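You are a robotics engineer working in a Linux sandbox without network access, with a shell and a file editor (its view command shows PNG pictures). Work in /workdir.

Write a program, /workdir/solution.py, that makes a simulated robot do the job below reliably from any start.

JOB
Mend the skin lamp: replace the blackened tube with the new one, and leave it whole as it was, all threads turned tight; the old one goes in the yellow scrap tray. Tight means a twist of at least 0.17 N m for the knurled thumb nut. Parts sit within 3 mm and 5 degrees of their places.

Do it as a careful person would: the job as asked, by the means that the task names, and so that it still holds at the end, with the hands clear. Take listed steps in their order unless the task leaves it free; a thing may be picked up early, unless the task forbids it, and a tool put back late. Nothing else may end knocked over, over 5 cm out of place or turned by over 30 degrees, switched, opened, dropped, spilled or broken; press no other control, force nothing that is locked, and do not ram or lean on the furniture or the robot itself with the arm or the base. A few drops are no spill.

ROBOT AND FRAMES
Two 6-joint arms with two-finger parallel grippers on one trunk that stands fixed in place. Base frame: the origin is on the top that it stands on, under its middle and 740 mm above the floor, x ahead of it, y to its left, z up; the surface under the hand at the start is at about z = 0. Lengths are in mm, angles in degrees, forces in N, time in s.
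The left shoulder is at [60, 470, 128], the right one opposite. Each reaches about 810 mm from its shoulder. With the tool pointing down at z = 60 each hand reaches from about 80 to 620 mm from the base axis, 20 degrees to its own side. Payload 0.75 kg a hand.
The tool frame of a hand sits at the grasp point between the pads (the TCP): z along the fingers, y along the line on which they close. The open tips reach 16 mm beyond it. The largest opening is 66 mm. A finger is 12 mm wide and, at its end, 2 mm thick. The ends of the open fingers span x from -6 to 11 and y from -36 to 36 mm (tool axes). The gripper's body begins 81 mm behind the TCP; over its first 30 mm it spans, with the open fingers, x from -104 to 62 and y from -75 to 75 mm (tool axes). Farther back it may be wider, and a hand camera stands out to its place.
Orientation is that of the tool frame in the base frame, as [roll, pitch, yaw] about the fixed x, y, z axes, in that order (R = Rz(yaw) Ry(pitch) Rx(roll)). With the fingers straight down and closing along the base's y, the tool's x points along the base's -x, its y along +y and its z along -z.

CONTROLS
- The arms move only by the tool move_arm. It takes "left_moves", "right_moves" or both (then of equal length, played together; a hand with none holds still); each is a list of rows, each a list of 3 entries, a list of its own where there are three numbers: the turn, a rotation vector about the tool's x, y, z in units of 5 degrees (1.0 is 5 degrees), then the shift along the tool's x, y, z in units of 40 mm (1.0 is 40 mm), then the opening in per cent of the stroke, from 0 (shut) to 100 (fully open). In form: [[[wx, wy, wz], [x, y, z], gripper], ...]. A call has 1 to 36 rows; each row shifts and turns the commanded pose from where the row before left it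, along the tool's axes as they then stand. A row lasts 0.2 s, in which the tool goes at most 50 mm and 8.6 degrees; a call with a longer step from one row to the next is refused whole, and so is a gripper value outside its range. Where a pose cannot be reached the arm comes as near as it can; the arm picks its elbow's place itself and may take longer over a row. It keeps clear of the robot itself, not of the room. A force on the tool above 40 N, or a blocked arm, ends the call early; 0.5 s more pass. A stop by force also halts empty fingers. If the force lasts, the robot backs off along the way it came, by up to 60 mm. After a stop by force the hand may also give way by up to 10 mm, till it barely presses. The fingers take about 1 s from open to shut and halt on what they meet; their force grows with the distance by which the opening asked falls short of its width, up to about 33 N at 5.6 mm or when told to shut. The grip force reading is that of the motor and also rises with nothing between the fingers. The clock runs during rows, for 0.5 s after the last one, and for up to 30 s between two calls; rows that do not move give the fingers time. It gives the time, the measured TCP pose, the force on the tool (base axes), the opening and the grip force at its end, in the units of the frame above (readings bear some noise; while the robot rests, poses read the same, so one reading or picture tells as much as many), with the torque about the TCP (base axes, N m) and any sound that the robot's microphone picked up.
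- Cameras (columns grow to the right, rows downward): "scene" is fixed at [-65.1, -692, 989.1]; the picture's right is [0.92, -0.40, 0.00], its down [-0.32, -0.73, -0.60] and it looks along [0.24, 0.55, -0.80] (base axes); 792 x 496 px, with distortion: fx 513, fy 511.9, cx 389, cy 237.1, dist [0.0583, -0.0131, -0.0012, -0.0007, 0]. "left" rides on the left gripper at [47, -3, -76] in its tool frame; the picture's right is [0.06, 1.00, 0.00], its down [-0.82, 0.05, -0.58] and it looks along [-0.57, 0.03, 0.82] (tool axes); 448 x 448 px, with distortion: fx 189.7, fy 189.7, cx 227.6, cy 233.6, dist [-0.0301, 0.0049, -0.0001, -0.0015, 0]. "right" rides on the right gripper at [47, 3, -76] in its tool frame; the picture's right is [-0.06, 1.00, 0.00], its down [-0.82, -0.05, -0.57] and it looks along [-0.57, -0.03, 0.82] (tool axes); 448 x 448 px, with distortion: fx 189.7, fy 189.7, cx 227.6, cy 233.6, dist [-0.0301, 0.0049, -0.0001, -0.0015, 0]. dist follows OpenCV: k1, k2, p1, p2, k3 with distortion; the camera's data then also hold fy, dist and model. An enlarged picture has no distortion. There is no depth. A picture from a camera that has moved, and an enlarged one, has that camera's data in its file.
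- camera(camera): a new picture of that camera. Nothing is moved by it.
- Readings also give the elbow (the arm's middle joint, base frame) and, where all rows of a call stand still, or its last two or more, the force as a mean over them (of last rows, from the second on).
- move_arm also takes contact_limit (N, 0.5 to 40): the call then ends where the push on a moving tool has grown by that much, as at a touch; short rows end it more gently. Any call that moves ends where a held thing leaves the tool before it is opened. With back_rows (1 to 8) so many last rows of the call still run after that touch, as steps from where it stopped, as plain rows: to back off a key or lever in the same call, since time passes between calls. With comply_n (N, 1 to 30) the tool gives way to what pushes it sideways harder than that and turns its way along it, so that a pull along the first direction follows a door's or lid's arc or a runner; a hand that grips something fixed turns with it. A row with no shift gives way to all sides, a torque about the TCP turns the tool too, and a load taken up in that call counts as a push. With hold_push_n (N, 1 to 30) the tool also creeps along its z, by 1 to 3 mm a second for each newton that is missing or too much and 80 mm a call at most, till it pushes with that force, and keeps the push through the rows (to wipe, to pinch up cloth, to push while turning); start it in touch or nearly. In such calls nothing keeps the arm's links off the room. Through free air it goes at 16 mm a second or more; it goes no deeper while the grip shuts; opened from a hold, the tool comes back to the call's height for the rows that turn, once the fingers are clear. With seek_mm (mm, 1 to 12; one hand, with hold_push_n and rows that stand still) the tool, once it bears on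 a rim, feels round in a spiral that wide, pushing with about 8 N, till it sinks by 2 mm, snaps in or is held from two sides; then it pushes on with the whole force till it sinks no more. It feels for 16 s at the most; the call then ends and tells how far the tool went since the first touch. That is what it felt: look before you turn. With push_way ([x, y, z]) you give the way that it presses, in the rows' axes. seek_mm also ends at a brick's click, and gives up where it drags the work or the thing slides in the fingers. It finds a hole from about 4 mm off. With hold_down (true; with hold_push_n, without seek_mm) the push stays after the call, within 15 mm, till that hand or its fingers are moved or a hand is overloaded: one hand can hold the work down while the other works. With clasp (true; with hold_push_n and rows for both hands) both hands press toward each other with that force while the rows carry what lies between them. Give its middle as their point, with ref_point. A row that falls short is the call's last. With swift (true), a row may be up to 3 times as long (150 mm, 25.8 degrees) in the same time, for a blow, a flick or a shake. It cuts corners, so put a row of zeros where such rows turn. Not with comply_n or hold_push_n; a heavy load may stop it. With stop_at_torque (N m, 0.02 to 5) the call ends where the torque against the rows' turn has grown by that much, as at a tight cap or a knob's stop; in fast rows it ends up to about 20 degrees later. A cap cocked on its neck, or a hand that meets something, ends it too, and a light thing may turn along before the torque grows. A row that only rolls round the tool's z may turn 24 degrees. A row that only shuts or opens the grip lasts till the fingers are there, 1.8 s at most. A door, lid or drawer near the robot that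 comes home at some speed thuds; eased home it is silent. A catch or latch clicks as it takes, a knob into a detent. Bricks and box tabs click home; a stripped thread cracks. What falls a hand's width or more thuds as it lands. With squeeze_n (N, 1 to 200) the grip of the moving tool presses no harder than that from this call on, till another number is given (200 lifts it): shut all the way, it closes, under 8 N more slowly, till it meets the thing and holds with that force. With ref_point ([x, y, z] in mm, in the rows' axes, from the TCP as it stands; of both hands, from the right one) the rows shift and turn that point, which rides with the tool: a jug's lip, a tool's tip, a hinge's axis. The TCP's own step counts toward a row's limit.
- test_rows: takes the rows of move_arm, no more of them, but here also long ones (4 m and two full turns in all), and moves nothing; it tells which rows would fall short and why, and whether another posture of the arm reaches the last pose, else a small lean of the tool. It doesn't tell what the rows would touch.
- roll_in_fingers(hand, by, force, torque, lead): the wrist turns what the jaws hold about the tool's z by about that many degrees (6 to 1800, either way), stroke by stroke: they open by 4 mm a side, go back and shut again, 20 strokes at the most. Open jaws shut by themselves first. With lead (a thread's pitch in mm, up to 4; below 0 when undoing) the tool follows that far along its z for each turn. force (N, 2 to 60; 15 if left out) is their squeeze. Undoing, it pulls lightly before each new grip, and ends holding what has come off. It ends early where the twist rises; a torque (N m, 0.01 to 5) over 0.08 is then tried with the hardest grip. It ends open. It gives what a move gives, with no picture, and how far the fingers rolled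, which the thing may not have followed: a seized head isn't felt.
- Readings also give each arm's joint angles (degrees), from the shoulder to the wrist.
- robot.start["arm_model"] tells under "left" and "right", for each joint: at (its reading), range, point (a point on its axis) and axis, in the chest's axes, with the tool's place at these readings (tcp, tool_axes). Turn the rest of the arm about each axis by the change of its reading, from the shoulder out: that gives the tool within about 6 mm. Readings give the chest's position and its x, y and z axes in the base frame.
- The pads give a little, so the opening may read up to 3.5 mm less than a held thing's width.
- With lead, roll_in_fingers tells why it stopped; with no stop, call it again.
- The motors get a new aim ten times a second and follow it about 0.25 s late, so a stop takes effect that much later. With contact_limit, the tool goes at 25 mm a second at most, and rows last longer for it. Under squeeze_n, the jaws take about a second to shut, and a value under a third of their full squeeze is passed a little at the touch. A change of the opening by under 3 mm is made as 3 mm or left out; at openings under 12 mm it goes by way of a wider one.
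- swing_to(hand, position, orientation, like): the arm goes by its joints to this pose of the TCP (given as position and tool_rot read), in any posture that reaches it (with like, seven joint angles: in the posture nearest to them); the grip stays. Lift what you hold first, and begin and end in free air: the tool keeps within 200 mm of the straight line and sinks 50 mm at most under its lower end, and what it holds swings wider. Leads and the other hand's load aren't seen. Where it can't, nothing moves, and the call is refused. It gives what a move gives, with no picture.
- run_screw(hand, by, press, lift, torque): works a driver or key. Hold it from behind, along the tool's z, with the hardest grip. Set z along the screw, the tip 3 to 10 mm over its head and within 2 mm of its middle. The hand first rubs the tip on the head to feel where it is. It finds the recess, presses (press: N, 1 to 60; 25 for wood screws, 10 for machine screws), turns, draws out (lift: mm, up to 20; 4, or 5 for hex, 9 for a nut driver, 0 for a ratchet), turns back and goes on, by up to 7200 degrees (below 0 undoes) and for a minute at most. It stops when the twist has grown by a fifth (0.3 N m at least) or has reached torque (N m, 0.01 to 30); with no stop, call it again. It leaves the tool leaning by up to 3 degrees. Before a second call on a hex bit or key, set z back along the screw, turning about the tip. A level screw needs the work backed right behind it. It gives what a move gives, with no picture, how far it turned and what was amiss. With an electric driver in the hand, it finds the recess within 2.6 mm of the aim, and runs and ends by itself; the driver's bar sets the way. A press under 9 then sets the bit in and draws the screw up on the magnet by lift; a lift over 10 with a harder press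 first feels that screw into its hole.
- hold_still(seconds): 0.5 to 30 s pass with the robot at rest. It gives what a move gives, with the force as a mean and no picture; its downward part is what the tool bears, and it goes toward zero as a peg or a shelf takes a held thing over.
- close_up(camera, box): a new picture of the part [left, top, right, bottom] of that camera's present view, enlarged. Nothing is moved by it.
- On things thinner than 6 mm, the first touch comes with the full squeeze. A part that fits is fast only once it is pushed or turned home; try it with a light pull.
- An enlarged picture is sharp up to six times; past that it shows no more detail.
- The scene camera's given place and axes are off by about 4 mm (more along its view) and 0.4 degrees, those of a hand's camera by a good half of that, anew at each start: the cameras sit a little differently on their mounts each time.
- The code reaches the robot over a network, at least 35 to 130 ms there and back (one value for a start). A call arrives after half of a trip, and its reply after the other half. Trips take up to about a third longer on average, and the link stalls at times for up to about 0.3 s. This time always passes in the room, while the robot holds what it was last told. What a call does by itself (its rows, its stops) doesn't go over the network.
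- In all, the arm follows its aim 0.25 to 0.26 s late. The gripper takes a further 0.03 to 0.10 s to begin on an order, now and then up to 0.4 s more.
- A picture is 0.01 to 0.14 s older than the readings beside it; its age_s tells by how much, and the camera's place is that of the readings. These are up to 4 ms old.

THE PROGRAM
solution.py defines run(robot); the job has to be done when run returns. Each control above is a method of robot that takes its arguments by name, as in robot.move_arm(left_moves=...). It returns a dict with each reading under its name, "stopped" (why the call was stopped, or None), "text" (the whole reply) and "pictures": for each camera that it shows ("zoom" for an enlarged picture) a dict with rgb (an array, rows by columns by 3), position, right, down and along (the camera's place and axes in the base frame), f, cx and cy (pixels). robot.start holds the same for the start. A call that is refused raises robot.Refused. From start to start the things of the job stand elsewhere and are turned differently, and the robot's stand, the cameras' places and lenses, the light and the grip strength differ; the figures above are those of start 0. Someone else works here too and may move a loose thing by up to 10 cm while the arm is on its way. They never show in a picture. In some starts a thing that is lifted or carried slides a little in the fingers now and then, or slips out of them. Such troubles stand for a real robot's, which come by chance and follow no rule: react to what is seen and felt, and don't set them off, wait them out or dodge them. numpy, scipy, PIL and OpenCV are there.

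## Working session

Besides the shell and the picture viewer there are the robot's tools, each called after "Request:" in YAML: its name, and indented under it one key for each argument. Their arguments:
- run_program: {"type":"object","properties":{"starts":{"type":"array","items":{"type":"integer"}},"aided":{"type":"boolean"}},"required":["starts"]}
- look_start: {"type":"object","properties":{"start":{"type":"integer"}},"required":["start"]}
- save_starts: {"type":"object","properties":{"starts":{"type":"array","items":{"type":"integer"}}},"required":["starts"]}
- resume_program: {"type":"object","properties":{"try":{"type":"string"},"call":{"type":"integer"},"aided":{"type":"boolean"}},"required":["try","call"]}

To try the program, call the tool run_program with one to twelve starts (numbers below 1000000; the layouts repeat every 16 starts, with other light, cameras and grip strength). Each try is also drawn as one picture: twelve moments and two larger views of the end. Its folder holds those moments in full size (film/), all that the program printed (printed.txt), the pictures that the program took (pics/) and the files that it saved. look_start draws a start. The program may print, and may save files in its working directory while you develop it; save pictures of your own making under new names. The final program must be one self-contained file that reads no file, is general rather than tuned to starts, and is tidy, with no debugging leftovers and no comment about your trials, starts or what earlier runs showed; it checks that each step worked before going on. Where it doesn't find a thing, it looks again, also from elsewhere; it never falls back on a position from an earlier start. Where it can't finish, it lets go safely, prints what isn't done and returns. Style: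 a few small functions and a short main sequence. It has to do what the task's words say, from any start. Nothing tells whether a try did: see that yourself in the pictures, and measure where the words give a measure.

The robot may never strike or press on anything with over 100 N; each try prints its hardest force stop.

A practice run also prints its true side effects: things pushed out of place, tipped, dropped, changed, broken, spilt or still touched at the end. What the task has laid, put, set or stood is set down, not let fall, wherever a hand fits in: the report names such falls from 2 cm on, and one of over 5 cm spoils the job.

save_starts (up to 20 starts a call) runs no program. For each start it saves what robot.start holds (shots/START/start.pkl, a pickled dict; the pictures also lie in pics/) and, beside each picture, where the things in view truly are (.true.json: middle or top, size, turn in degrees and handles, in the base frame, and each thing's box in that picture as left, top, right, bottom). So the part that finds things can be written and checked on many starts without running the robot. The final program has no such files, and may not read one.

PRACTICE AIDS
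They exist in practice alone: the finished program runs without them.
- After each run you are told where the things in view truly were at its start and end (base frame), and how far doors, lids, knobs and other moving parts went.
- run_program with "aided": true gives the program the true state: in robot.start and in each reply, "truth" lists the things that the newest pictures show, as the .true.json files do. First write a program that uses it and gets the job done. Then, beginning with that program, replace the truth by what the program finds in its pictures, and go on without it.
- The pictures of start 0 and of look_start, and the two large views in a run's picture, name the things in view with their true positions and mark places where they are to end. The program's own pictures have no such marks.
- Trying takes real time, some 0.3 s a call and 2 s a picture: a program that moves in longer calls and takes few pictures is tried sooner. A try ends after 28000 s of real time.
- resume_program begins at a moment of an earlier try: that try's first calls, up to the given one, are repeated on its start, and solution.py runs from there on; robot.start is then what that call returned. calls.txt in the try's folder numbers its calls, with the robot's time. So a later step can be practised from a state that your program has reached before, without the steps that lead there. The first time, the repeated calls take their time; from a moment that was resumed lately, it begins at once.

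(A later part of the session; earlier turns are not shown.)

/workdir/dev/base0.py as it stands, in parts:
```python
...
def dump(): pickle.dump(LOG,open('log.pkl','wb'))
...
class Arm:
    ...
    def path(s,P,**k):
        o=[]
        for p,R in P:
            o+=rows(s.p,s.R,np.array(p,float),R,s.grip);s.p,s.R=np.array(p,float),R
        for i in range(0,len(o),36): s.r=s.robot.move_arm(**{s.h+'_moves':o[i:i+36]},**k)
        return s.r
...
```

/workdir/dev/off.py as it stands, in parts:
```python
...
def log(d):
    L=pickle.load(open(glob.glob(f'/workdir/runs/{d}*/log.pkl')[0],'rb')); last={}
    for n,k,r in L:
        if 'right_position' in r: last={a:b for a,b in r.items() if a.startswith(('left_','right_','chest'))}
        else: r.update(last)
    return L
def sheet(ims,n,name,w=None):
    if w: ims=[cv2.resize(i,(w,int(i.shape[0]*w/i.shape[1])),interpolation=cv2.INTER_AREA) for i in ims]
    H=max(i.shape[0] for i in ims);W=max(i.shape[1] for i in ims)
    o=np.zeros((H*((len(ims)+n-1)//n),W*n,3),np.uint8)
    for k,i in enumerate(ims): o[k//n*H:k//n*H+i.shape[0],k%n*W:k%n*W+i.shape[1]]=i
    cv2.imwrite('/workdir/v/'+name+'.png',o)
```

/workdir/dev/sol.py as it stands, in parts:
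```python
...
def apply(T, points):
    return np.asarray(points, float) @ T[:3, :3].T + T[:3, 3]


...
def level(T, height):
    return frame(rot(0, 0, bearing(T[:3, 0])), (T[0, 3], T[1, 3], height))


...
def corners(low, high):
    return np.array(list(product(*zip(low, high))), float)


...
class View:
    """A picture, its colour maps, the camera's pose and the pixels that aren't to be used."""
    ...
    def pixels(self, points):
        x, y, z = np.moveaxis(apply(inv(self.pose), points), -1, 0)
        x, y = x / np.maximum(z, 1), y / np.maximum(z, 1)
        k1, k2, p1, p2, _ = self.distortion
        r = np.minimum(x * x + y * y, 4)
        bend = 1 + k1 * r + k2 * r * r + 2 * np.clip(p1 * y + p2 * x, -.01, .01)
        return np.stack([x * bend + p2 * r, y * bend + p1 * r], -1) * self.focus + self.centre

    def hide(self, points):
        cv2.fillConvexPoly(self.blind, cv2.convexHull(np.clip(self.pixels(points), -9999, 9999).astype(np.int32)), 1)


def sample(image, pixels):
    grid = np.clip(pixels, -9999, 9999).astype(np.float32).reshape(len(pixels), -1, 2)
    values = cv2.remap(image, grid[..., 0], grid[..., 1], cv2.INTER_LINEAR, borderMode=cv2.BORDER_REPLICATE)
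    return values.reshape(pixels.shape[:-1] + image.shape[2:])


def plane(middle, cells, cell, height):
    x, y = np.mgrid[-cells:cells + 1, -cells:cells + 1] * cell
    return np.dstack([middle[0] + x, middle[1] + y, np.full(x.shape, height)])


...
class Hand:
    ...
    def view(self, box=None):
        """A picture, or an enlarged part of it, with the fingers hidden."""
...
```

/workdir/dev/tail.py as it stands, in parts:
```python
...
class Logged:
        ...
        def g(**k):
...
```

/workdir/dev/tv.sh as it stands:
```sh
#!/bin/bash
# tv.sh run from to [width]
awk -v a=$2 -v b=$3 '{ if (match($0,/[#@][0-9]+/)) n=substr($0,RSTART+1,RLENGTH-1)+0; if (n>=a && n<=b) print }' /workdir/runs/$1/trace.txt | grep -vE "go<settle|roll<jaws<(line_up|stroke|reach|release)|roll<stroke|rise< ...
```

```bash
cd /workdir && awk '{ if (match($0,/[#@][0-9]+/)) n=substr($0,RSTART+1,RLENGTH-1)+0; if (n>=386 && n<=413) print }' runs/025_start43/trace.txt | cut -c1-170; for r in runs/02[45]_*; do echo -n "${r:5} "; grep -B3 "lower<put_on_nut" $r/trace.txt | grep -o "held \[[^]]*\]" | awk -F'[][,]' '{printf "(%s%s) ", $2,$4}'; echo; done
```

```text
  #386 759.3 r roll<jaws<grip [203.9, 6.4, 17.7] J -18.5 F [-2.4, -4.5, 0.7] Mz -0.04 w 22.7   
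  #387 766.3 r go<travel<line_up [138.1, -60.1, 92.7] J 153.5 F [3.5, 12.5, -3.0] Mz -0.01 w 22.7   
  @388 nut 10 [138.8, -63.7, 71.7, 0.1, -0.3, -75.9] [(63, 0.98)] [([133.0, -52.0, 81.0], 36.0, 4), ([239.0, -332.0, 8.0], -161.0, 0)]
  @388 lamp 20 [126.6, -151.3, 1.5, -0.4, 0.1, 87.5] [(198, 0.77), (77, 0.37)] [([130.0, -210.0, 28.0], -88.0, 0)]
  #389 768.7 r go<settle<line_up [128.5, -59.2, 88.4] J 154.5 F [-0.4, -0.4, 1.2] Mz 0.03 w 22.7   
  #390 770.8 r go<settle<line_up [129.6, -59.8, 83.2] J 154.2 F [-0.8, 0.7, 3.8] Mz 0.04 w 22.7   
  #391 772.8 r go<settle<line_up [130.2, -61.2, 78.6] J 154.0 F [0.8, 5.8, 2.7] Mz 0.05 w 22.7   
  #392 774.9 r go<settle<line_up [129.6, -61.0, 81.4] J 154.3 F [-0.4, 3.9, 3.1] Mz 0.03 w 22.7   
  @393 nut 10 [130.4, -64.5, 59.6, -0.1, 0.0, -75.4] [(62, 0.97)] [([124.0, -53.0, 70.0], 37.0, 4), ([239.0, -332.0, 8.0], -161.0, 0)]
  @393 lamp 20 [127.3, -151.2, 0.2, -0.1, -0.2, 87.4] [(174, 0.75), (21, 0.1)] [([130.0, -210.0, 28.0], -88.0, 0)]
  #394 777.5 r go<settle<line_up [129.8, -59.5, 82.6] J 154.5 F [-0.1, -0.2, 2.6] Mz 0.02 w 22.7   
  #395 779.6 r go<settle<line_up [129.6, -60.7, 80.0] J 154.4 F [0.7, 1.1, 4.5] Mz 0.08 w 22.7   
  #396 781.6 r go<settle<line_up [130.6, -60.8, 79.7] J 154.4 F [0.9, 5.2, 3.1] Mz 0.01 w 22.7   
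  #397 783.6 r go<settle<line_up [131.0, -60.5, 81.8] J 154.3 F [0.8, 1.0, 3.4] Mz 0.02 w 22.7   
  @398 nut 10 [131.7, -63.9, 60.2, -0.2, -0.1, -75.5] [(63, 0.98)] [([126.0, -53.0, 70.0], 37.0, 3), ([239.0, -332.0, 8.0], -161.0, 0)]
  @398 lamp 20 [127.0, -150.8, -0.2, 0.1, 0.1, 87.4] [(179, 0.76), (23, 0.11)] [([130.0, -210.0, 28.0], -88.0, 0)]
  #399 786.0 r go<settle<line_up [131.2, -60.9, 79.8] J 154.9 F [0.4, 5.3, 3.5] Mz 0.03 w 22.7   
  #400 788.1 r go<settle<line_up [129.7, -60.0, 81.6] J 154.2 F [0.1, 2.6, 3.1] Mz 0.02 w 22.7   
  #401 790.1 r go<settle<line_up [131.2, -59.9, 80.4] J 154.5 F [-0.9, 1.5, 3.1] Mz 0.03 w 22.7   
  #402 792.2 r go<settle<line_up [129.2, -62.0, 78.0] J 154.6 F [0.7, 4.9, 2.5] Mz 0.01 w 22.7   
  @403 nut 10 [130.0, -65.5, 56.4, 0.2, -0.1, -75.4] [(62, 0.97)] [([124.0, -54.0, 67.0], 37.0, 3), ([239.0, -332.0, 8.0], -161.0, 0)]
  @403 lamp 20 [127.1, -151.3, 0.2, -0.0, -0.1, 87.3] [(164, 0.71), (18, 0.08)] [([130.0, -210.0, 28.0], -88.0, 0)]
  #404 794.7 r go<settle<line_up [129.4, -60.7, 80.8] J 154.9 F [0.8, 4.1, 2.0] Mz 0.03 w 22.7   
  #405 796.7 r go<settle<line_up [131.0, -62.0, 80.6] J 154.5 F [-0.1, 4.9, 2.2] Mz 0.01 w 22.7   
  #406 798.8 r go<settle<line_up [131.0, -59.8, 84.1] J 154.4 F [0.3, 1.7, 4.4] Mz 0.0 w 22.7   
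  #407 800.9 r go<settle<line_up [130.4, -61.1, 80.3] J 155.0 F [0.2, 1.9, 4.6] Mz 0.01 w 22.7   
  @408 nut 10 [131.1, -64.4, 58.8, 0.0, -0.0, -75.8] [(62, 0.97)] [([125.0, -54.0, 69.0], 36.0, 3), ([239.0, -332.0, 8.0], -161.0, 0)]
  @408 lamp 20 [127.0, -150.6, 0.2, 0.0, -0.0, 87.4] [(171, 0.74), (46, 0.18)] [([130.0, -210.0, 28.0], -88.0, 0)]
  lined lamp [ 0.18 -0.72 -0.44 -0.06  0.04 -0.34] tilt [-1.61 -2.84  0.  ] sag 2.5 held [-3.1, -0.2, 19.3, 0.8, 0.3, -179.9]
  #409 802.9 r go<lower<put_on_nut [129.9, -62.4, 75.3] J 155.0 F [-0.1, -1.0, -0.4] Mz 0.01 w 22.7 {'contact_limit': 6} row 5 the force on the tool changed  
  #410 804.4 r go<lower<put_on_nut [129.3, -62.3, 75.4] J 154.3 F [-1.8, -4.4, -1.2] Mz 0.05 w 22.7 {'contact_limit': 8} row 4 the force on the tool changed  
  #411 805.9 r go<lower<put_on_nut [129.7, -61.3, 75.2] J 154.3 F [-1.1, -0.2, -1.3] Mz 0.02 w 22.7 {'contact_limit': 10} row 4 the force on the tool changed  
  short 2.5 [-0.52 -0.92  2.46  0.09  0.16  0.26]
  #412 806.9 r roll<jaws<release [129.4, -62.2, 75.5] J 154.3 F [-0.6, -0.3, -0.9] Mz 0.03 w 33.8   
  #413 809.4 r go<rise<release [128.8, -65.5, 106.2] J 154.3 F [0.2, 1.5, -7.1] Mz 0.02 w 33.8   ['heard: thud, thud']
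== straddle_nut [87] #413
024_start33 
024_start41 (1.4 15.6) (2.5 15.5) (-1.4 16.0) 
024_start42 (0.8 15.8) (-0.2 17.3) 
024_start43 (-2.0 15.9) 
024_start44 (-2.2 15.9) (-0.6 16.7) 
024_start45 (2.0 15.8) (-0.2 16.1) 
024_start46 (0.0 17.2) (-0.8 16.9) 
024_start47 (0.4 15.8) (0.1 16.4) 
025_start33 
025_start36 (-2.5 17.4) (-2.0 16.4) 
025_start37 (-3.2 16.8) 
025_start38 (-0.9 16.7) (0.7 14.6) (-0.5 16.3) 
025_start39 (-1.2 15.7) (0.1 15.7) 
025_start40 (-1.8 16.4) (0.1 17.6) 
025_start41 (-0.3 16.2) (0.3 16.1) 
025_start43 (-3.1 19.3) 
```

```bash
cd /workdir && grep -n TROUBLE runs/025_start33/trace.txt | cut -c1-120 | head -8; awk '{ if (match($0,/[#@][0-9]+/)) n=substr($0,RSTART+1,RLENGTH-1)+0; if (n>=76 && n<=112) print }' runs/025_start33/trace.txt | grep -v nut_heading| sed -E "s/ Mz [-0-9.]+//; s/\.0([],)])/\1/g; s/, /,/g" | cut -c1-150
```

```text
82:!! TROUBLE ('the nut slipped out of the fingers',) #76
106:!! TROUBLE ("the nut isn't where it was",) #93
124:!! TROUBLE ("the right arm can't get there",) #105
127:!! TROUBLE ("the right arm can't get there",) #107
155:!! TROUBLE ("the right arm can't get there",) #127
158:!! TROUBLE ("the right arm can't get there",) #129
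161:!! TROUBLE ("the right arm can't get there",) #130
164:!! TROUBLE ("the right arm can't get there",) #132
  #76 131.0 r go<travel<set_down [191.1,12.9,99.5] J 151.6 F [-2.8,-6.9,-2.6] w 0.0  row 9 the held thing left the tool;  
!! TROUBLE ('the nut slipped out of the fingers',) #76
  #77 132.0 r roll<jaws<release [190.8,12.9,99.5] J 151.6 F [-0.1,0.6,0.3] w 6.1   
  #78 134.3 r go<rise<release [190.6,12.7,127.9] J 151.7 F [-0.4,-0.2,-7.2] w 6.1   
== take_off_nut [87] #78
  #79 139.1 r go<travel<look_down [193.7,8.9,253.3] J 74.9 F [5.6,17.6,5.9] w 65.9   
== pick_nut [87] #80
== stand_up_nut [87] #80
  #81 146.9 r go<travel<look_down [293.2,-698.3,311.6] J -45.6 F [-6.5,8.4,-7.9] w 65.9   
  #82 148.2 r go<travel<look_down [299.6,-745.7,309.4] J -49.7 F [-6.8,9.8,-9.1] w 65.9   
== find_nut [87] #83
  #84 156.1 r go<travel<look_down [193.7,-14.9,266.2] J 73.8 F [-5.6,-17.6,-7.8] w 65.9   
  #85 157.4 r go<travel<look_down [189.9,8.3,233.8] J 74.7 F [-3.3,-13.5,-5.4] w 65.9   
  @86 nut 170 [125.2,26.7,38.5,-0,-0.1,90] [(41,0.51)] [([115,42,8],-150,180),([134,-221,53],-90,0)]
  @86 lying nut 170 [135.4,26.4,45,0,0,91] [(0,0.39),(0,0.24)] [([115,42,8],-150,180),([134,-221,53],-90,0)]
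  @86 nut 170 [122.4,28.3,-2.5,-0.1,0,90] [(60,0.75)] [([115,42,8],-150,180),([134,-221,53],-90,0)]
  #87 159.3 r roll<jaws<line_up [189.9,8.3,233.8] J 74.7 F [-4.1,-13.7,-4.9] w 65.9   
  #88 164.6 r go<travel<line_up [122.4,33.2,95.5] J -8.4 F [1.7,14.6,2.2] w 65.9   
  @89 nut 20 [123.1,31.5,1,0.1,0,90] [(54,0.68)] [([115,42,8],-150,180),([134,-221,53],-90,0)]
  #90 166.8 r go<settle<line_up [120.3,36.7,58.1] J -9.4 F [-0.2,1.6,4] w 65.9   
  #91 168.7 r go<settle<line_up [123.9,34.9,48.6] J -9.5 F [0.3,2,4.6] w 65.9   
  #92 170.7 r go<settle<line_up [123.6,34.6,47.4] J -9.3 F [0,2,4.2] w 65.9   
  @93 nut 20 None [] [([71,118,8],-142,180),([134,-221,53],-90,0)]
  @93 nut 60 None [] [([71,118,8],-142,180),([134,-221,53],-90,0)]
!! TROUBLE ("the nut isn't where it was",) #93
  #94 171.7 r roll<jaws<release [123.6,34.6,47.4] J -9.3 F [-0.1,2.5,4.2] w 65.9   
  #95 174.7 r go<rise<release [123.2,29.7,81.8] J -9.5 F [-0.6,1.7,-6.9] w 65.9   
== take_off_nut [87] #95
  #96 180.0 r go<travel<look_down [195.1,7.7,254.7] J 74.4 F [1.1,1.1,-4.8] w 65.9   
== pick_nut [87] #97
== stand_up_nut [87] #97
  #98 187.8 r go<travel<look_down [288.5,-698.9,311.9] J -45.9 F [-5.7,7.7,-8.6] w 65.9   
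  #99 189.2 r go<travel<look_down [295.4,-747.5,309.7] J -50.1 F [-6.9,10.2,-9.1] w 65.9   
== find_nut [87] #100
  #101 197.0 r go<travel<look_down [135.6,-28.9,301.3] J 80.7 F [-3.6,-17.8,-12.3] w 65.9   
  #102 198.9 r go<travel<look_down [122.3,25.3,228.4] J 82.6 F [-0.9,-9.9,-2.6] w 65.9   
  @103 nut 170 None [(24,0.3)] [([71,118,8],-142,180),([134,-221,53],-90,0)]
  @103 lying nut 170 [84.9,86.8,45,0,0,62.1] [(0,0.4),(0,0.36)] [([71,118,8],-142,180),([134,-221,53],-90,0)]
  @103 nut 170 [77.6,103.6,-2.6,-0.2,-0,90] [(51,0.64)] [([71,118,8],-142,180),([134,-221,53],-90,0)]
  #104 200.8 r roll<jaws<line_up [122.3,25.3,228.4] J 82.6 F [-1.2,-10.1,-2.6] w 65.9   
  #105 205.0 r go<travel<line_up [80.8,100.7,96.9] J 2.8 F [-1.4,-8.5,0.8] w 65.9   ['right hand out of reach,approached as far as the arm can: row 18
!! TROUBLE ("the right arm can't get there",) #105
  #106 205.8 r roll<jaws<release [80.8,100.7,96.9] J 2.8 F [-0.6,-8.6,0.2] w 65.9   
  #107 206.9 r go<rise<release [80.7,98.9,104] J 2.8 F [-0.3,-4.1,1.3] w 65.9   ['right hand out of reach,approached as far as the arm can: row 3 (row
!! TROUBLE ("the right arm can't get there",) #107
== take_off_nut [87] #107
  #108 211.3 r go<travel<look_down [194.7,9.2,240.4] J 74.3 F [7.4,25.2,9.5] w 65.9   
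== pick_nut [87] #109
== stand_up_nut [87] #109
  #110 219.1 r go<travel<look_down [285.5,-674.7,312.5] J -43.6 F [-5.6,6.5,-7.6] w 65.9   
  #111 220.6 r go<travel<look_down [296.2,-745.7,309.6] J -50.1 F [-8.3,9.4,-9.4] w 65.9   
== find_nut [87] #112
```

```bash
cd /workdir && python - <<'E'
import pickle
for r in ('025_start33','025_start43'):
    L=pickle.load(open(f'runs/{r}/log.pkl','rb'))
    for i,(n,k,o) in enumerate(L):
        t=o.get('text','')
        if 'out of reach' in t or 'would meet' in t or (o.get('stopped') and 'limit' in o['stopped']):
            print(r[-2:],i,len(k.get('right_moves',[])),o['right_position'],o['right_tool_rot'],[l[:420] for l in t.split('\n') if 'reach' in l or 'limit at' in l])
E
dev/tv.sh 025_start43 424 466 140
```

```text
33 105 20 [80.8, 100.7, 96.9] [176.9, -3.2, -95.0] ['right hand out of reach, approached as far as the arm can: row 18 (row 18: the arm is stretched; short by 6.0 mm and 3.0 degrees)']
33 107 9 [80.7, 98.9, 104.0] [176.9, -3.2, -94.9] ['right hand out of reach, approached as far as the arm can: row 3 (row 3: the arm is stretched; short by 6.0 mm and 0.0 degrees)']
33 127 13 [85.7, 107.4, 92.6] [-178.8, -3.5, 179.9] ['right hand out of reach, approached as far as the arm can: row 12 (row 12: the arm is stretched; short by 6.0 mm and 0.0 degrees)']
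33 129 9 [84.8, 106.0, 87.5] [-178.0, -3.7, 179.9] ['right hand out of reach, approached as far as the arm can: row 2 (row 2: the arm is stretched; short by 5.0 mm and 0.0 degrees)']
33 130 16 [84.7, 103.7, 90.9] [-177.6, -3.8, 179.9] ['right hand out of reach, approached as far as the arm can: row 1 (row 1: the arm is stretched; short by 7.0 mm and 0.0 degrees)']
33 132 9 [84.7, 101.8, 104.9] [-178.1, -3.7, -179.9] ['right hand out of reach, approached as far as the arm can: row 3 (row 3: the arm is stretched; short by 5.0 mm and 0.0 degrees)']
33 142 20 [85.7, 98.8, 85.2] [-175.6, -3.1, 179.8] ['right hand out of reach, approached as far as the arm can: row 1 (row 1: the arm is stretched; short by 16.0 mm and 0.0 degrees)']
33 144 9 [85.6, 96.4, 89.6] [-175.2, -3.1, 179.8] ['right hand out of reach, approached as far as the arm can: row 3 (row 3: the arm is stretched; short by 5.0 mm and 0.0 degrees)']
33 146 36 [85.5, 95.3, 91.3] [-175.0, -3.1, 179.8] ['right hand out of reach, approached as far as the arm can: row 1 (row 1: the arm is stretched; short by 6.0 mm and 0.0 degrees)']
33 148 9 [85.1, 93.9, 91.5] [-174.6, -3.1, 179.8] ['right hand out of reach, approached as far as the arm can: row 3 (row 3: the arm is stretched; short by 5.0 mm and 0.0 degrees)']
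33 150 36 [84.8, 92.8, 96.8] [-174.7, -3.1, 179.8] ['right hand out of reach, approached as far as the arm can: row 1 (row 1: the arm is stretched; short by 5.0 mm and 0.0 degrees)']
33 152 9 [84.7, 90.7, 103.5] [-174.8, -3.1, 179.8] ['right hand out of reach, approached as far as the arm can: row 3 (row 3: the arm is stretched; short by 6.0 mm and 0.0 degrees)']
43 429 25 [67.9, -1.6, 113.1] [178.7, -2.9, -91.8] ["right hand out of reach, approached as far as the arm can: row 25 (row 25: the arm would meet the robot's body; short by 7.0 mm and 0.0 degrees)"]
43 461 10 [477.7, -289.1, 99.8] [172.9, -2.9, -101.9] ['stopped in row 7 (right hand): the force on the tool passed its limit at 54 N (the readings are from after the stop); the commanded pose is now the measured one']
43 465 32 [468.8, -311.8, 306.8] [173.5, -2.6, -105.0] ['right hand out of reach, approached as far as the arm can: row 11 (row 11: joint 5 at its end (1 is at the shoulder); short by 9.0 mm and 1.0 degrees)']
#424 r go<travel<look_down [297.7,-742.2,308] w 65.8 
== find_nut [87] #425
#426 r go<travel<look_down [132.7,-66.6,311.9] w 65.8 
 @427 nut 170 None [] [([-120,-223,-728],-65,90),([239,-332,8],-161,0)]
 @427 lying nut 170 [63.8,-13.2,45,0,0,89.2] [(0,0.35),(0,0.06)] [([-120,-223,-728],-65,90),([239,-332,8],-161,0)]
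 @427 nut 170 None [] [([-120,-223,-728],-65,90),([239,-332,8],-161,0)]
 @427 lying nut 170 [61.3,-6.2,0,0,0,89] [(0,0.41),(0,0.06)] [([-120,-223,-728],-65,90),([239,-332,8],-161,0)]
#429 r go<travel<line_up [67.9,-1.6,113.1] w 65.8 ["right hand out of reach,approached as far as the arm can: row 25 (row 25: the arm would 
!! TROUBLE ("the right arm can't get there",) #429
#432 r go<rise<release [62.6,-3.4,139.3] w 65.8 
== run_down_nut [87] #432
== put_on_nut [87] #432
== pick_nut [87] #432
== stand_up_nut [87] #432
#433 r go<travel<look_down [254.9,-606.1,313.6] w 65.8 
#434 r go<travel<look_down [298.5,-741.4,303.3] w 65.8 
== find_nut [87] #435
#436 r go<travel<look_down [72.4,-26.8,310.1] w 65.8 
#437 r go<travel<look_down [67.6,-6.3,284.7] w 65.8 
 @438 nut 170 None [] [([-120,-223,-728],-65,90),([239,-332,8],-161,0)]
 @438 lying nut 170 None [(0,0.1),(0,0.07)] [([-120,-223,-728],-65,90),([239,-332,8],-161,0)]
 @438 nut 170 None [] [([-120,-223,-728],-65,90),([239,-332,8],-161,0)]
 @438 lying nut 170 None [(0,0.16),(0,-0)] [([-120,-223,-728],-65,90),([239,-332,8],-161,0)]
#439 r go<travel<look_down [169.5,-157.4,317] w 65.8 
 @440 nut 170 None [(26,0.39)] [([-120,-223,-728],-65,90),([239,-332,8],-161,0)]
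 @440 lying nut 170 [219,-303.2,45,0,0,160.7] [(0,0.33),(0,0.25)] [([-120,-223,-728],-65,90),([239,-332,8],-161,0)]
 @440 nut 170 None [] [([-120,-223,-728],-65,90),([239,-332,8],-161,0)]
 @440 lying nut 170 None [(0,0.32),(0,0.23)] [([-120,-223,-728],-65,90),([239,-332,8],-161,0)]
#441 r go<travel<look_down [296.1,-473.3,316.6] w 65.8 
 @442 nut 170 None [(22,0.42)] [([-120,-223,-728],-65,90),([239,-332,8],-161,0)]
 @442 lying nut 170 [255.5,-353.2,45,0,0,50.7] [(0,0.43),(0,0.16)] [([-120,-223,-728],-65,90),([239,-332,8],-161,0)]
 @442 nut 170 None [(62,0.97)] [([-120,-223,-728],-65,90),([239,-332,8],-161,0)]
 @442 lying nut 170 None [(0,0.45),(0,0.16)] [([-120,-223,-728],-65,90),([239,-332,8],-161,0)]
#443 r go<travel<look_down [301.1,-219.3,321] w 65.8 
 @444 nut 170 None [(19,0.24)] [([-120,-223,-728],-65,90),([239,-332,8],-161,0)]
 @444 lying nut 170 [423.5,-181.2,45,0,0,67.8] [(0,0.63),(0,0.45)] [([-120,-223,-728],-65,90),([239,-332,8],-161,0)]
 @444 nut 170 None [(79,0.99)] [([-120,-223,-728],-65,90),([239,-332,8],-161,0)]
 @444 lying nut 170 [447,-177.2,0,0,0,67.9] [(0,0.58),(0,0.48)] [([-120,-223,-728],-65,90),([239,-332,8],-161,0)]
#446 r go<travel<line_up [445.6,-172.6,107.7] w 65.8 
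 @447 lying nut 20 None [(0,0.14),(0,0.02)] [([-120,-223,-728],-65,90),([239,-332,8],-161,0)]
 @447 lying nut 60 None [(0,0.2),(0,0.15)] [([-120,-223,-728],-65,90),([239,-332,8],-161,0)]
!! TROUBLE ("the lying nut isn't where it was",) #447
#450 r go<rise<release [445.1,-173.8,135.3] w 65.8 
== run_down_nut [87] #450
== put_on_nut [87] #450
== pick_nut [87] #450
== stand_up_nut [87] #450
#451 r go<travel<look_down [293.3,-742.3,315.3] w 65.8 
#452 r go<travel<look_down [293.3,-742.3,315.3] w 65.8 
== find_nut [87] #453
#454 r go<travel<look_down [451.5,-178.2,261.5] w 65.8 
 @455 nut 170 None [] [([-120,-223,-728],-65,90),([239,-332,8],-161,0)]
 @455 lying nut 170 [450.5,-175.2,45,0,0,67.1] [(0,0.55),(0,0.5)] [([-120,-223,-728],-65,90),([239,-332,8],-161,0)]
 @455 nut 170 None [] [([-120,-223,-728],-65,90),([239,-332,8],-161,0)]
 @455 lying nut 170 [428.5,-310.7,0,0,0,78] [(0,0.51),(0,0.41)] [([-120,-223,-728],-65,90),([239,-332,8],-161,0)]
#457 r go<travel<line_up [431.7,-306,112.5] w 65.6 
 @458 lying nut 20 None [(0,0.02),(0,-0.01)] [([-120,-223,-728],-65,90),([239,-332,8],-161,0)]
 @458 lying nut 60 [476,-302.7,0,0,0,78.2] [(0,0.25),(0,0.23)] [([-120,-223,-728],-65,90),([239,-332,8],-161,0)]
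#459 r go<travel<line_up [474.1,-300.5,95.8] w 65.4 
 @460 lying nut 20 None [(0,0.07),(0,0.04)] [([-120,-223,-728],-65,90),([239,-332,8],-161,0)]
 @460 lying nut 60 [535,-256.7,0,0,0,83.8] [(0,0.32),(0,0.31)] [([-120,-223,-728],-65,90),([239,-332,8],-161,0)]
#461 r go<travel<line_up [477.7,-289.1,99.8] w 63.8 row 7 the force on the tool passed i 
!! TROUBLE ('stopped in row 7 (right hand): the force on the tool passed its limit at 54 N (the readings are from after the stop); the comma
#464 r go<rise<release [477,-293.9,130.5] w 65.6 
== run_down_nut [87] #464
== put_on_nut [87] #464
== pick_nut [87] #464
== stand_up_nut [87] #464
#465 r go<travel<look_down [468.8,-311.8,306.8] w 65.6 ['right hand out of reach,approached as far as the arm can: row 11 (row 11: joint 5 a
!! TROUBLE ("the right arm can't get there",) #465
== run_down_nut [87] #465
== put_on_nut [87] #465
== pick_nut [87] #465
== stand_up_nut [87] #465
#466 r go<travel<look_down [292.2,-741.5,320.5] w 65.6 
```

```bash
cd /workdir && cat dev/pv.py; python - <<'E'
import pickle,numpy as np,cv2
from PIL import Image
ims=[]
for r,idx in (('025_start43',(427,440,442,444)),('025_start36',(451,477)),('025_start33',(86,)),('025_start39',(414,))):
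    L=pickle.load(open(f'/workdir/runs/{r}/log.pkl','rb'))
    for i in idx:
        p=list(L[i][2]['pictures'].values())[0]; im=p['rgb']; print(im.shape,p['f'])
        ims.append(cv2.resize(im,(450,450),interpolation=cv2.INTER_AREA))
Image.fromarray(np.vstack([np.hstack(ims[:4]),np.hstack(ims[4:])])).save('/workdir/v/a.png')
E
```

```text
import sys; sys.path.insert(0,'/workdir/dev')
from off import *
L=log(sys.argv[1])
if len(sys.argv)==2: print([(i,n[:2],k['camera'][0]) for i,(n,k,r) in enumerate(L) if 'camera' in k])
else:
    ims=[]
    for i in map(int,sys.argv[3:]):
        im=list(L[i][2]['pictures'].values())[0]['rgb'][:,:,::-1]; im=(255*(im/255.)**.75).astype(np.uint8).copy(); cv2.putText(im,str(i),(5,20),0,.7,(0,0,255),2); ims.append(im)
    sheet(ims,int(sys.argv[2]),'a')
(448, 448, 3) 453.7
(448, 448, 3) 453.7
(448, 448, 3) 453.7
(448, 448, 3) 453.7
(448, 448, 3) 453.7
(448, 448, 3) 453.7
(448, 448, 3) 453.7
(448, 448, 3) 453.7
```

View /workdir/v/a.png

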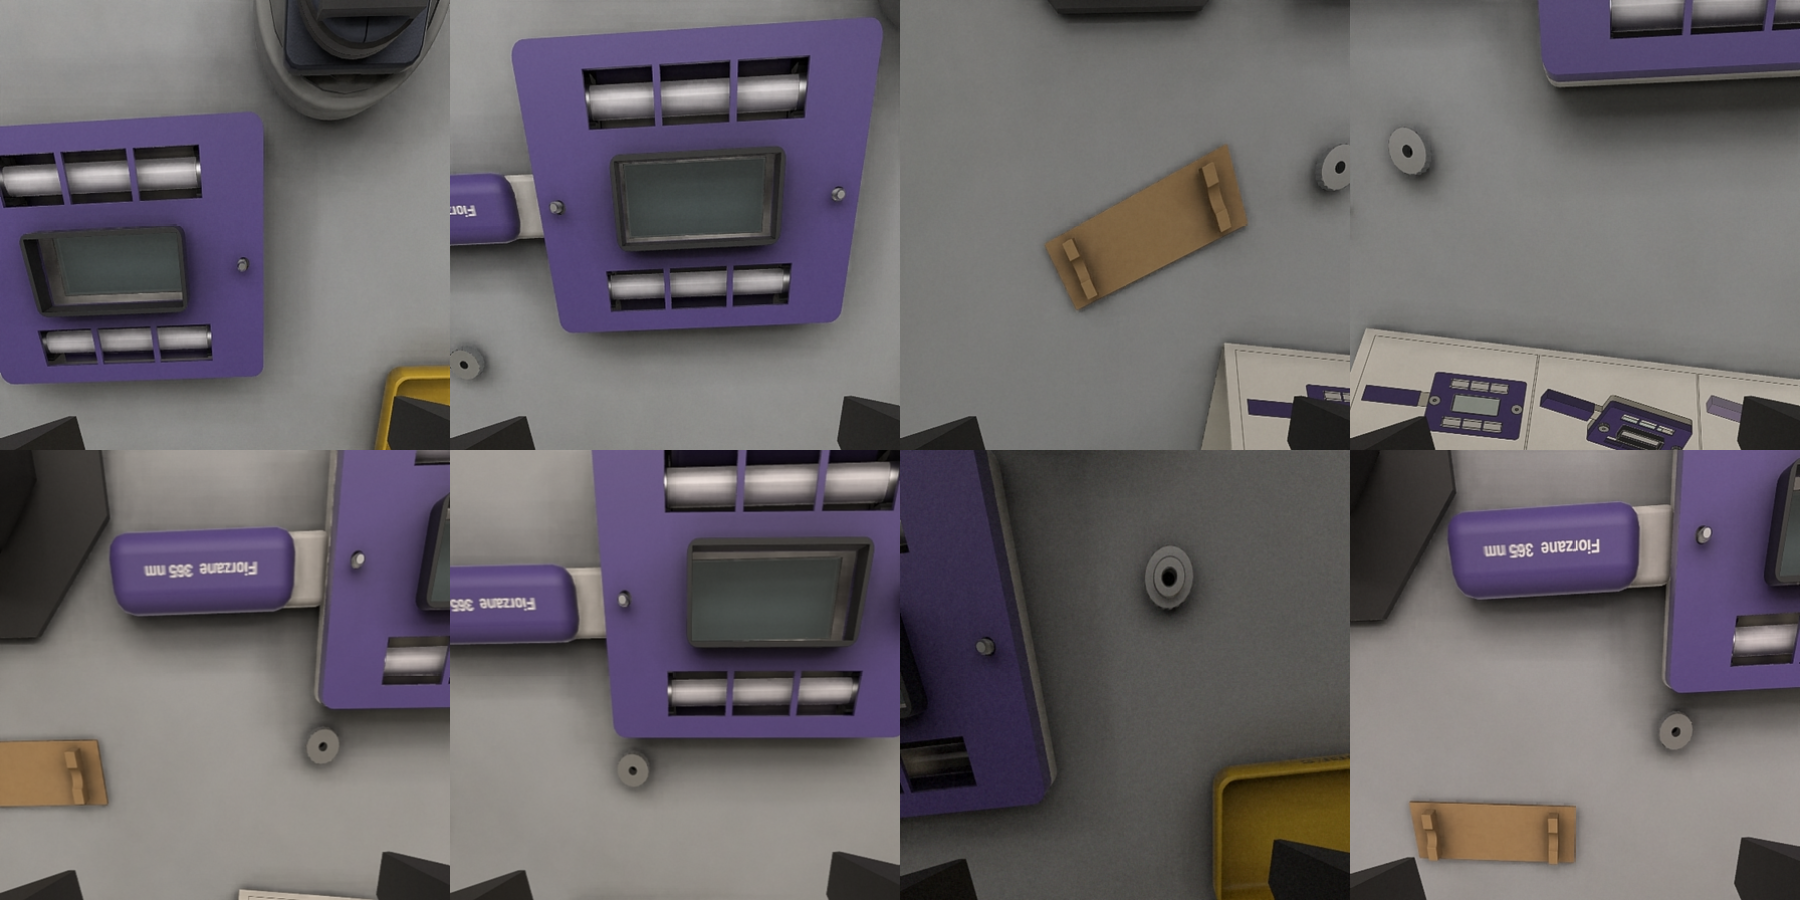

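```bash
cd /workdir && grep -l "lying nut" runs/*/trace.txt | tr '\n' ' '; echo; for r in $(grep -l "lying nut" runs/02[0-4]*/trace.txt); do echo $r; grep "lying nut" $r | grep -E ", (8[5-9]|9[0-9]|10[0-9])\)" | grep -v None | sed -E "s/\.0([],)])/\1/g; s/, /,/g" | cut -c1-140 | head -12; done; ls dev; cat dev/off.py | head -40
```

```text
runs/023_start16/trace.txt runs/023_start22/trace.txt runs/023_start23/trace.txt runs/024_start41/trace.txt runs/025_start33/trace.txt runs/025_start36/trace.txt runs/025_start37/trace.txt runs/025_start39/trace.txt runs/025_start43/trace.txt 
runs/023_start16/trace.txt
  @88 lying nut 170 [91.3,-29.9,45,0,0,1.1] [(0,0.24),(0,0.21)] [([88,-15,12],100,90),([134,-220,53],-90,0)]
  @229 lying nut 170 [199.8,-4.5,45,0,0,89.8] [(0,0.31),(0,0.3)] [([86,142,12],93,90),([149,-67,8],-47,0)]
runs/023_start22/trace.txt
  @222 lying nut 170 [263.7,-306.3,45,0,0,168.5] [(0,0.37),(0,0.23)] [([66,9,8],121,0),([311,-144,12],-86,90)]
  @234 lying nut 170 [312.2,-145.2,45,0,0,95.2] [(0,0.28),(0,0.23)] [([66,9,8],121,0),([311,-144,12],-86,90)]
  @256 lying nut 170 [313.9,-145,45,0,0,97.9] [(0,0.31),(0,0.25)] [([66,9,8],121,0),([311,-144,12],-86,90)]
  @256 lying nut 170 [320.4,-145.5,0,0,0,98] [(0,0.34),(0,0.22)] [([66,9,8],121,0),([311,-144,12],-86,90)]
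  @259 lying nut 20 [321.4,-150.5,0,0,0,94.2] [(0,0.36),(0,0.14)] [([66,9,8],121,0),([311,-144,12],-86,90)]
  @262 lying nut 20 [320.9,-154,0,0,0,93] [(0,0.25),(0,0.15)] [([66,9,8],121,0),([311,-144,12],-86,90)]
  @272 lying nut 170 [313.4,-144.5,45,0,0,96.7] [(0,0.31),(0,0.24)] [([66,9,8],121,0),([311,-144,12],-86,90)]
runs/023_start23/trace.txt
runs/024_start41/trace.txt
  @333 lying nut 170 [120.9,37.6,45,0,0,144.7] [(0,0.3),(0,0.06)] [([126,45,12],-122,90),([218,-285,8],-164,0)]
  @333 lying nut 170 [125.4,48.6,0,0,0,145.3] [(0,0.31),(0,0.12)] [([126,45,12],-122,90),([218,-285,8],-164,0)]
  @336 lying nut 20 [121.9,44.6,0,0,0,146.4] [(0,0.65),(0,0.07)] [([126,45,12],-122,90),([218,-285,8],-164,0)]
  @339 lying nut 20 [120.9,42.6,0,0,0,146.2] [(0,0.61),(0,0.06)] [([126,45,12],-122,90),([218,-285,8],-164,0)]
  @341 lying nut 20 [120.4,42.1,0,0,0,145.6] [(0,0.67),(0,0.08)] [([126,45,12],-122,90),([218,-285,8],-164,0)]
  @354 lying nut 170 [296.9,-736.4,45,0,0,108.6] [(0,0.42),(0,0.19)] [([305,-736,12],-160,90),([218,-285,8],-164,0)]
  @354 lying nut 170 [302.9,-736.9,0,0,0,108.4] [(0,0.45),(0,0.23)] [([305,-736,12],-160,90),([218,-285,8],-164,0)]
  @357 lying nut 20 [303.9,-732.9,0,0,0,111] [(0,0.44),(0,0.29)] [([305,-736,12],-160,90),([218,-285,8],-164,0)]
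  @359 lying nut 20 [301.9,-732.9,0,0,0,110.7] [(0,0.6),(0,0.36)] [([305,-736,12],-160,90),([218,-285,8],-164,0)]
  @362 lying nut 20 [303.4,-732.9,0,0,0,110.5] [(0,0.59),(0,0.37)] [([305,-736,12],-160,90),([218,-285,8],-164,0)]
base0.py
drift.py
dv.py
e.py
e0.py
ed.py
harness.py
lib1.py
nutt.py
o2.py
off.py
pv.py
sol.py
src_v1
t1.py
t10.py
t11.py
t12.py
t13.py
t14.py
t15.py
t2.py
t3.py
t4.py
t5.py
t6.py
t7.py
t8.py
t9.py
tail.py
tr.sh
tv.sh
vis0.py
x1.py
x2.py
import numpy as np, cv2, json, pickle, glob
from scipy.spatial.transform import Rotation as Rot
np.set_printoptions(precision=2,suppress=True,linewidth=180)
def loadpic(n):
    d=json.load(open(n.replace('.png','.json'))); d={k:(np.array(v) if isinstance(v,list) else v) for k,v in d.items()}; d['rgb']=cv2.imread(n)[:,:,::-1].copy(); return d
def proj(p,X):
    R=np.array([p['right'],p['down'],p['along']]); c=(np.asarray(X,float)-p['position'])@R.T
    x=c[...,0]/c[...,2]; y=c[...,1]/c[...,2]
    if 'dist' in p:
        k1,k2,p1,p2,k3=p['dist']; r=x*x+y*y; s=1+k1*r+k2*r*r+k3*r**3
        x,y=x*s+2*p1*x*y+p2*(r+2*x*x), y*s+p1*(r+2*y*y)+2*p2*x*y
    return np.stack([x*p['f']+p['cx'],y*p.get('fy',p['f'])+p['cy']],-1)
def ortho(p,x0,x1,y0,y1,z,s=4,grid=10):
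    # columns: y ; rows: x
    ys=np.arange(y0,y1,1/s); xs=np.arange(x0,x1,1/s)
    Y,X=np.meshgrid(ys,xs); uv=proj(p,np.stack([X,Y,np.full_like(X,z)],-1)).astype(np.float32)
    im=cv2.remap(p['rgb'][:,:,::-1].copy(),uv[...,0],uv[...,1],cv2.INTER_LINEAR)
    return im
def log(d):
    L=pickle.load(open(glob.glob(f'/workdir/runs/{d}*/log.pkl')[0],'rb')); last={}
    for n,k,r in L:
        if 'right_position' in r: last={a:b for a,b in r.items() if a.startswith(('left_','right_','chest'))}
        else: r.update(last)
    return L
def sheet(ims,n,name,w=None):
    if w: ims=[cv2.resize(i,(w,int(i.shape[0]*w/i.shape[1])),interpolation=cv2.INTER_AREA) for i in ims]
    H=max(i.shape[0] for i in ims);W=max(i.shape[1] for i in ims)
    o=np.zeros((H*((len(ims)+n-1)//n),W*n,3),np.uint8)
    for k,i in enumerate(ims): o[k//n*H:k//n*H+i.shape[0],k%n*W:k%n*W+i.shape[1]]=i
    cv2.imwrite('/workdir/v/'+name+'.png',o)
```

```bash
cd /workdir && cat > dev/t16.py <<'E'
import sys; sys.path.insert(0,'/workdir/dev')
import pickle,glob,numpy as np,cv2
from sol import *
from off import sheet
D=[]
for r in '023_start16 023_start22 023_start23 024_start41 025_start33 025_start36 025_start37 025_start39 025_start43'.split():
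    L=pickle.load(open(f'runs/{r}/log.pkl','rb')); V=pickle.load(open(f'runs/{r}/views.pkl','rb')); seen=set(); lamp=None
    for c,name,m,vp,guess,res,bl in V:
        if name=='lamp' and res is not None: lamp=level(res,0)
        if name=='lying nut' and c not in seen and L[c][0]=='close_up':
            seen.add(c); p=L[c][2]['pictures']['zoom']
            nuts=[(o['centre'],o.get('tilt')) for o in L[c][2]['truth'] if 'nut' in o['name'] and 'centre' in o]
            D.append(dict(run=r,c=c,pic=p,pose=vp,guess=guess,lamp=lamp,nuts=nuts,blind=np.unpackbits(bl)[:448*448].reshape(448,448)))
pickle.dump(D,open('dev/lying.pkl','wb')); print(len(D))
ims=[]
for d in D:
    v=View(d['pic']); v.pose=d['pose']
    for c,t in d['nuts']:
        if t and 60<t<120 and c[2]>0:
            u=v.pixels(np.array([c],float))[0].astype(int)
            if (u>20).all() and (u<428).all():
                im=np.pad(d['pic']['rgb'],((50,50),(50,50),(0,0)))[u[1]:u[1]+100,u[0]:u[0]+100,::-1]
                ims.append(cv2.resize(im,None,fx=3,fy=3,interpolation=cv2.INTER_CUBIC)); print(d['run'],d['c'],c,d['pic']['f'])
sheet(ims,5,'a')
E
python dev/t16.py
```

```text
43
023_start16 88 [88.0, -15.0, 12.0] 453.7
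023_start16 101 [88.0, -15.0, 12.0] 453.7
023_start16 114 [88.0, -15.0, 12.0] 453.7
023_start22 220 [311.0, -144.0, 12.0] 453.7
023_start22 222 [311.0, -144.0, 12.0] 453.7
023_start22 234 [311.0, -144.0, 12.0] 453.7
023_start22 256 [311.0, -144.0, 12.0] 453.7
023_start22 272 [311.0, -144.0, 12.0] 453.7
024_start41 333 [126.0, 45.0, 12.0] 453.7
024_start41 354 [305.0, -736.0, 12.0] 453.7
```

View /workdir/v/a.png

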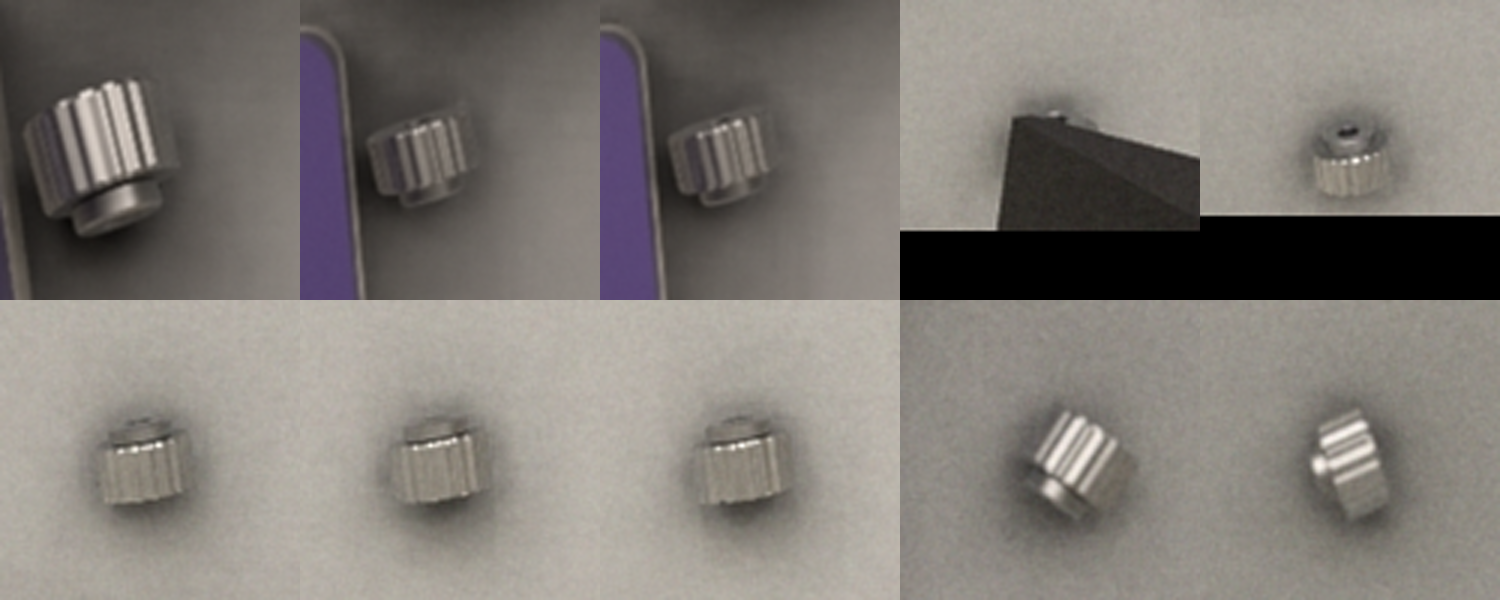

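```bash
cd /workdir && cat > dev/t17.py <<'E'
import sys; sys.path.insert(0,'/workdir/dev')
import pickle,glob,numpy as np,cv2
from sol import *
from off import sheet
D=pickle.load(open('dev/lying.pkl','rb'))
def stripes2(view, points):
    pixels = view.pixels(points)
    light = gaussian_filter(sample(view.maps['light'], pixels), 1)
    fall = np.gradient(light, axis=0) + 1j * np.gradient(light, axis=1)
    fall /= np.hypot(abs(fall), .03)
    busy = abs(fall)**2
    around = 2*gaussian_filter(busy, 36) - gaussian_filter(busy, 36/2**.5)
    fall *= (cv2.dilate(sample(view.blind, pixels), np.ones((9, 9))) == 0)
    balance = 1 - abs(gaussian_filter(fall, 7)) / (gaussian_filter(abs(fall), 7) + 1e-6)
    grain = gaussian_filter(fall ** 2, 7) * balance
    angle = np.angle(-grain) / 2
    cells, beyond = np.indices(grain.shape).T, 34 * np.dstack([np.sin(angle), np.cos(angle)])
    score = abs(grain) - np.maximum(sample(abs(grain), cells + beyond), sample(abs(grain), cells - beyond))
    return score, gaussian_filter(abs(sample(view.maps['warm'], pixels)), 7), around, gaussian_filter(abs(fall)**2, 12), gaussian_filter(sample(view.maps['purple'], pixels), 20)
R=[]
for d in D:
    v=View(d['pic']); v.pose=d['pose']; v.blind=d['blind'].copy()
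    v.hide(apply(d['lamp'], corners((100,76,45),(-100,-76,0))))
    P=plane(d['guess'][:3,3],380,.5,22); S=[g[40:-40,40:-40] for g in stripes2(v,P)]; P=P[40:-40,40:-40]
    s=S[0]-S[1]
    for _ in range(4):
        b=np.unravel_index(s.argmax(),s.shape)
        if s[b]<.12: break
        k='F'
        for c,t in d['nuts']:
            if norm(P[b][:2]-c[:2])<25: k='T' if t and 60<t<120 else 'S'
        u=v.pixels(P[b][None])[0].astype(int).clip(0,447)
        im=np.pad(d['pic']['rgb'],((50,50),(50,50),(0,0)))[u[1]:u[1]+100,u[0]:u[0]+100,::-1]
        R.append((k,d['run'][-2:],d['c'],P[b][:2].round(),np.array([g[b] for g in S]).round(2),im))
        s[norm(P-P[b],axis=2)<20]=-1
pickle.dump(R,open('/tmp/R.pkl','wb'))
R.sort(key=lambda r:(r[0],-(r[4][0]-r[4][1]-r[4][2])))
for k,n in (('T',20),('S',3),('F',14)):
    for r in [r for r in R if r[0]==k][:n]: print(*r[:5], round(r[4][0]-r[4][1]-r[4][2],2))
sheet([cv2.resize(r[5],None,fx=2,fy=2) for r in R if r[0]=='F'][:14],7,'a')
E
python dev/t17.py
```

```text
T 41 354 [ 303. -737.] [0.44 0.02 0.08 0.58 0.  ] 0.34
T 22 256 [ 320. -146.] [0.38 0.04 0.07 0.4  0.  ] 0.27
T 22 272 [ 320. -146.] [0.38 0.04 0.07 0.4  0.  ] 0.27
T 22 234 [ 321. -146.] [0.33 0.04 0.09 0.37 0.  ] 0.2
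T 41 333 [125.  49.] [0.31 0.02 0.09 0.55 0.  ] 0.2
T 16 88 [ 99. -22.] [0.37 0.03 0.22 0.68 0.02] 0.12
T 22 296 [ 300. -145.] [0.2  0.02 0.08 0.46 0.  ] 0.1
T 16 101 [ 89. -27.] [0.28 0.02 0.17 0.52 0.09] 0.09
T 16 114 [ 88. -27.] [0.25 0.02 0.17 0.51 0.1 ] 0.06
S 43 444 [ 246. -323.] [0.47 0.02 0.08 0.46 0.  ] 0.37
S 43 475 [ 246. -324.] [0.45 0.02 0.08 0.46 0.  ] 0.35
S 43 442 [ 256. -336.] [0.44 0.01 0.09 0.46 0.  ] 0.34
F 33 103 [87. 97.] [0.44 0.03 0.1  0.62 0.  ] 0.31
F 37 514 [ 186. -288.] [0.39 0.07 0.13 0.44 0.35] 0.19
F 43 455 [ 428. -311.] [0.55 0.06 0.31 0.48 0.32] 0.18
F 22 222 [ 283. -327.] [0.42 0.03 0.21 0.42 0.  ] 0.18
F 43 444 [ 447. -177.] [0.58 0.02 0.41 0.64 0.22] 0.15
F 43 455 [519. -87.] [0.36 0.03 0.2  0.5  0.  ] 0.13
F 16 229 [211. -10.] [0.37 0.04 0.21 0.5  0.19] 0.12
F 39 414 [  88. -406.] [0.25 0.02 0.12 0.27 0.  ] 0.11
F 36 451 [ 156. -428.] [0.28 0.03 0.14 0.39 0.  ] 0.11
F 43 167 [ 348. -409.] [0.24 0.02 0.11 0.21 0.  ] 0.11
F 43 455 [ 470. -328.] [0.37 0.03 0.23 0.47 0.  ] 0.11
F 39 414 [ 151. -423.] [0.25 0.02 0.13 0.38 0.  ] 0.1
F 43 167 [  97. -417.] [0.25 0.02 0.13 0.3  0.  ] 0.1
F 22 296 [ 278. -326.] [0.31 0.03 0.19 0.34 0.  ] 0.09
```

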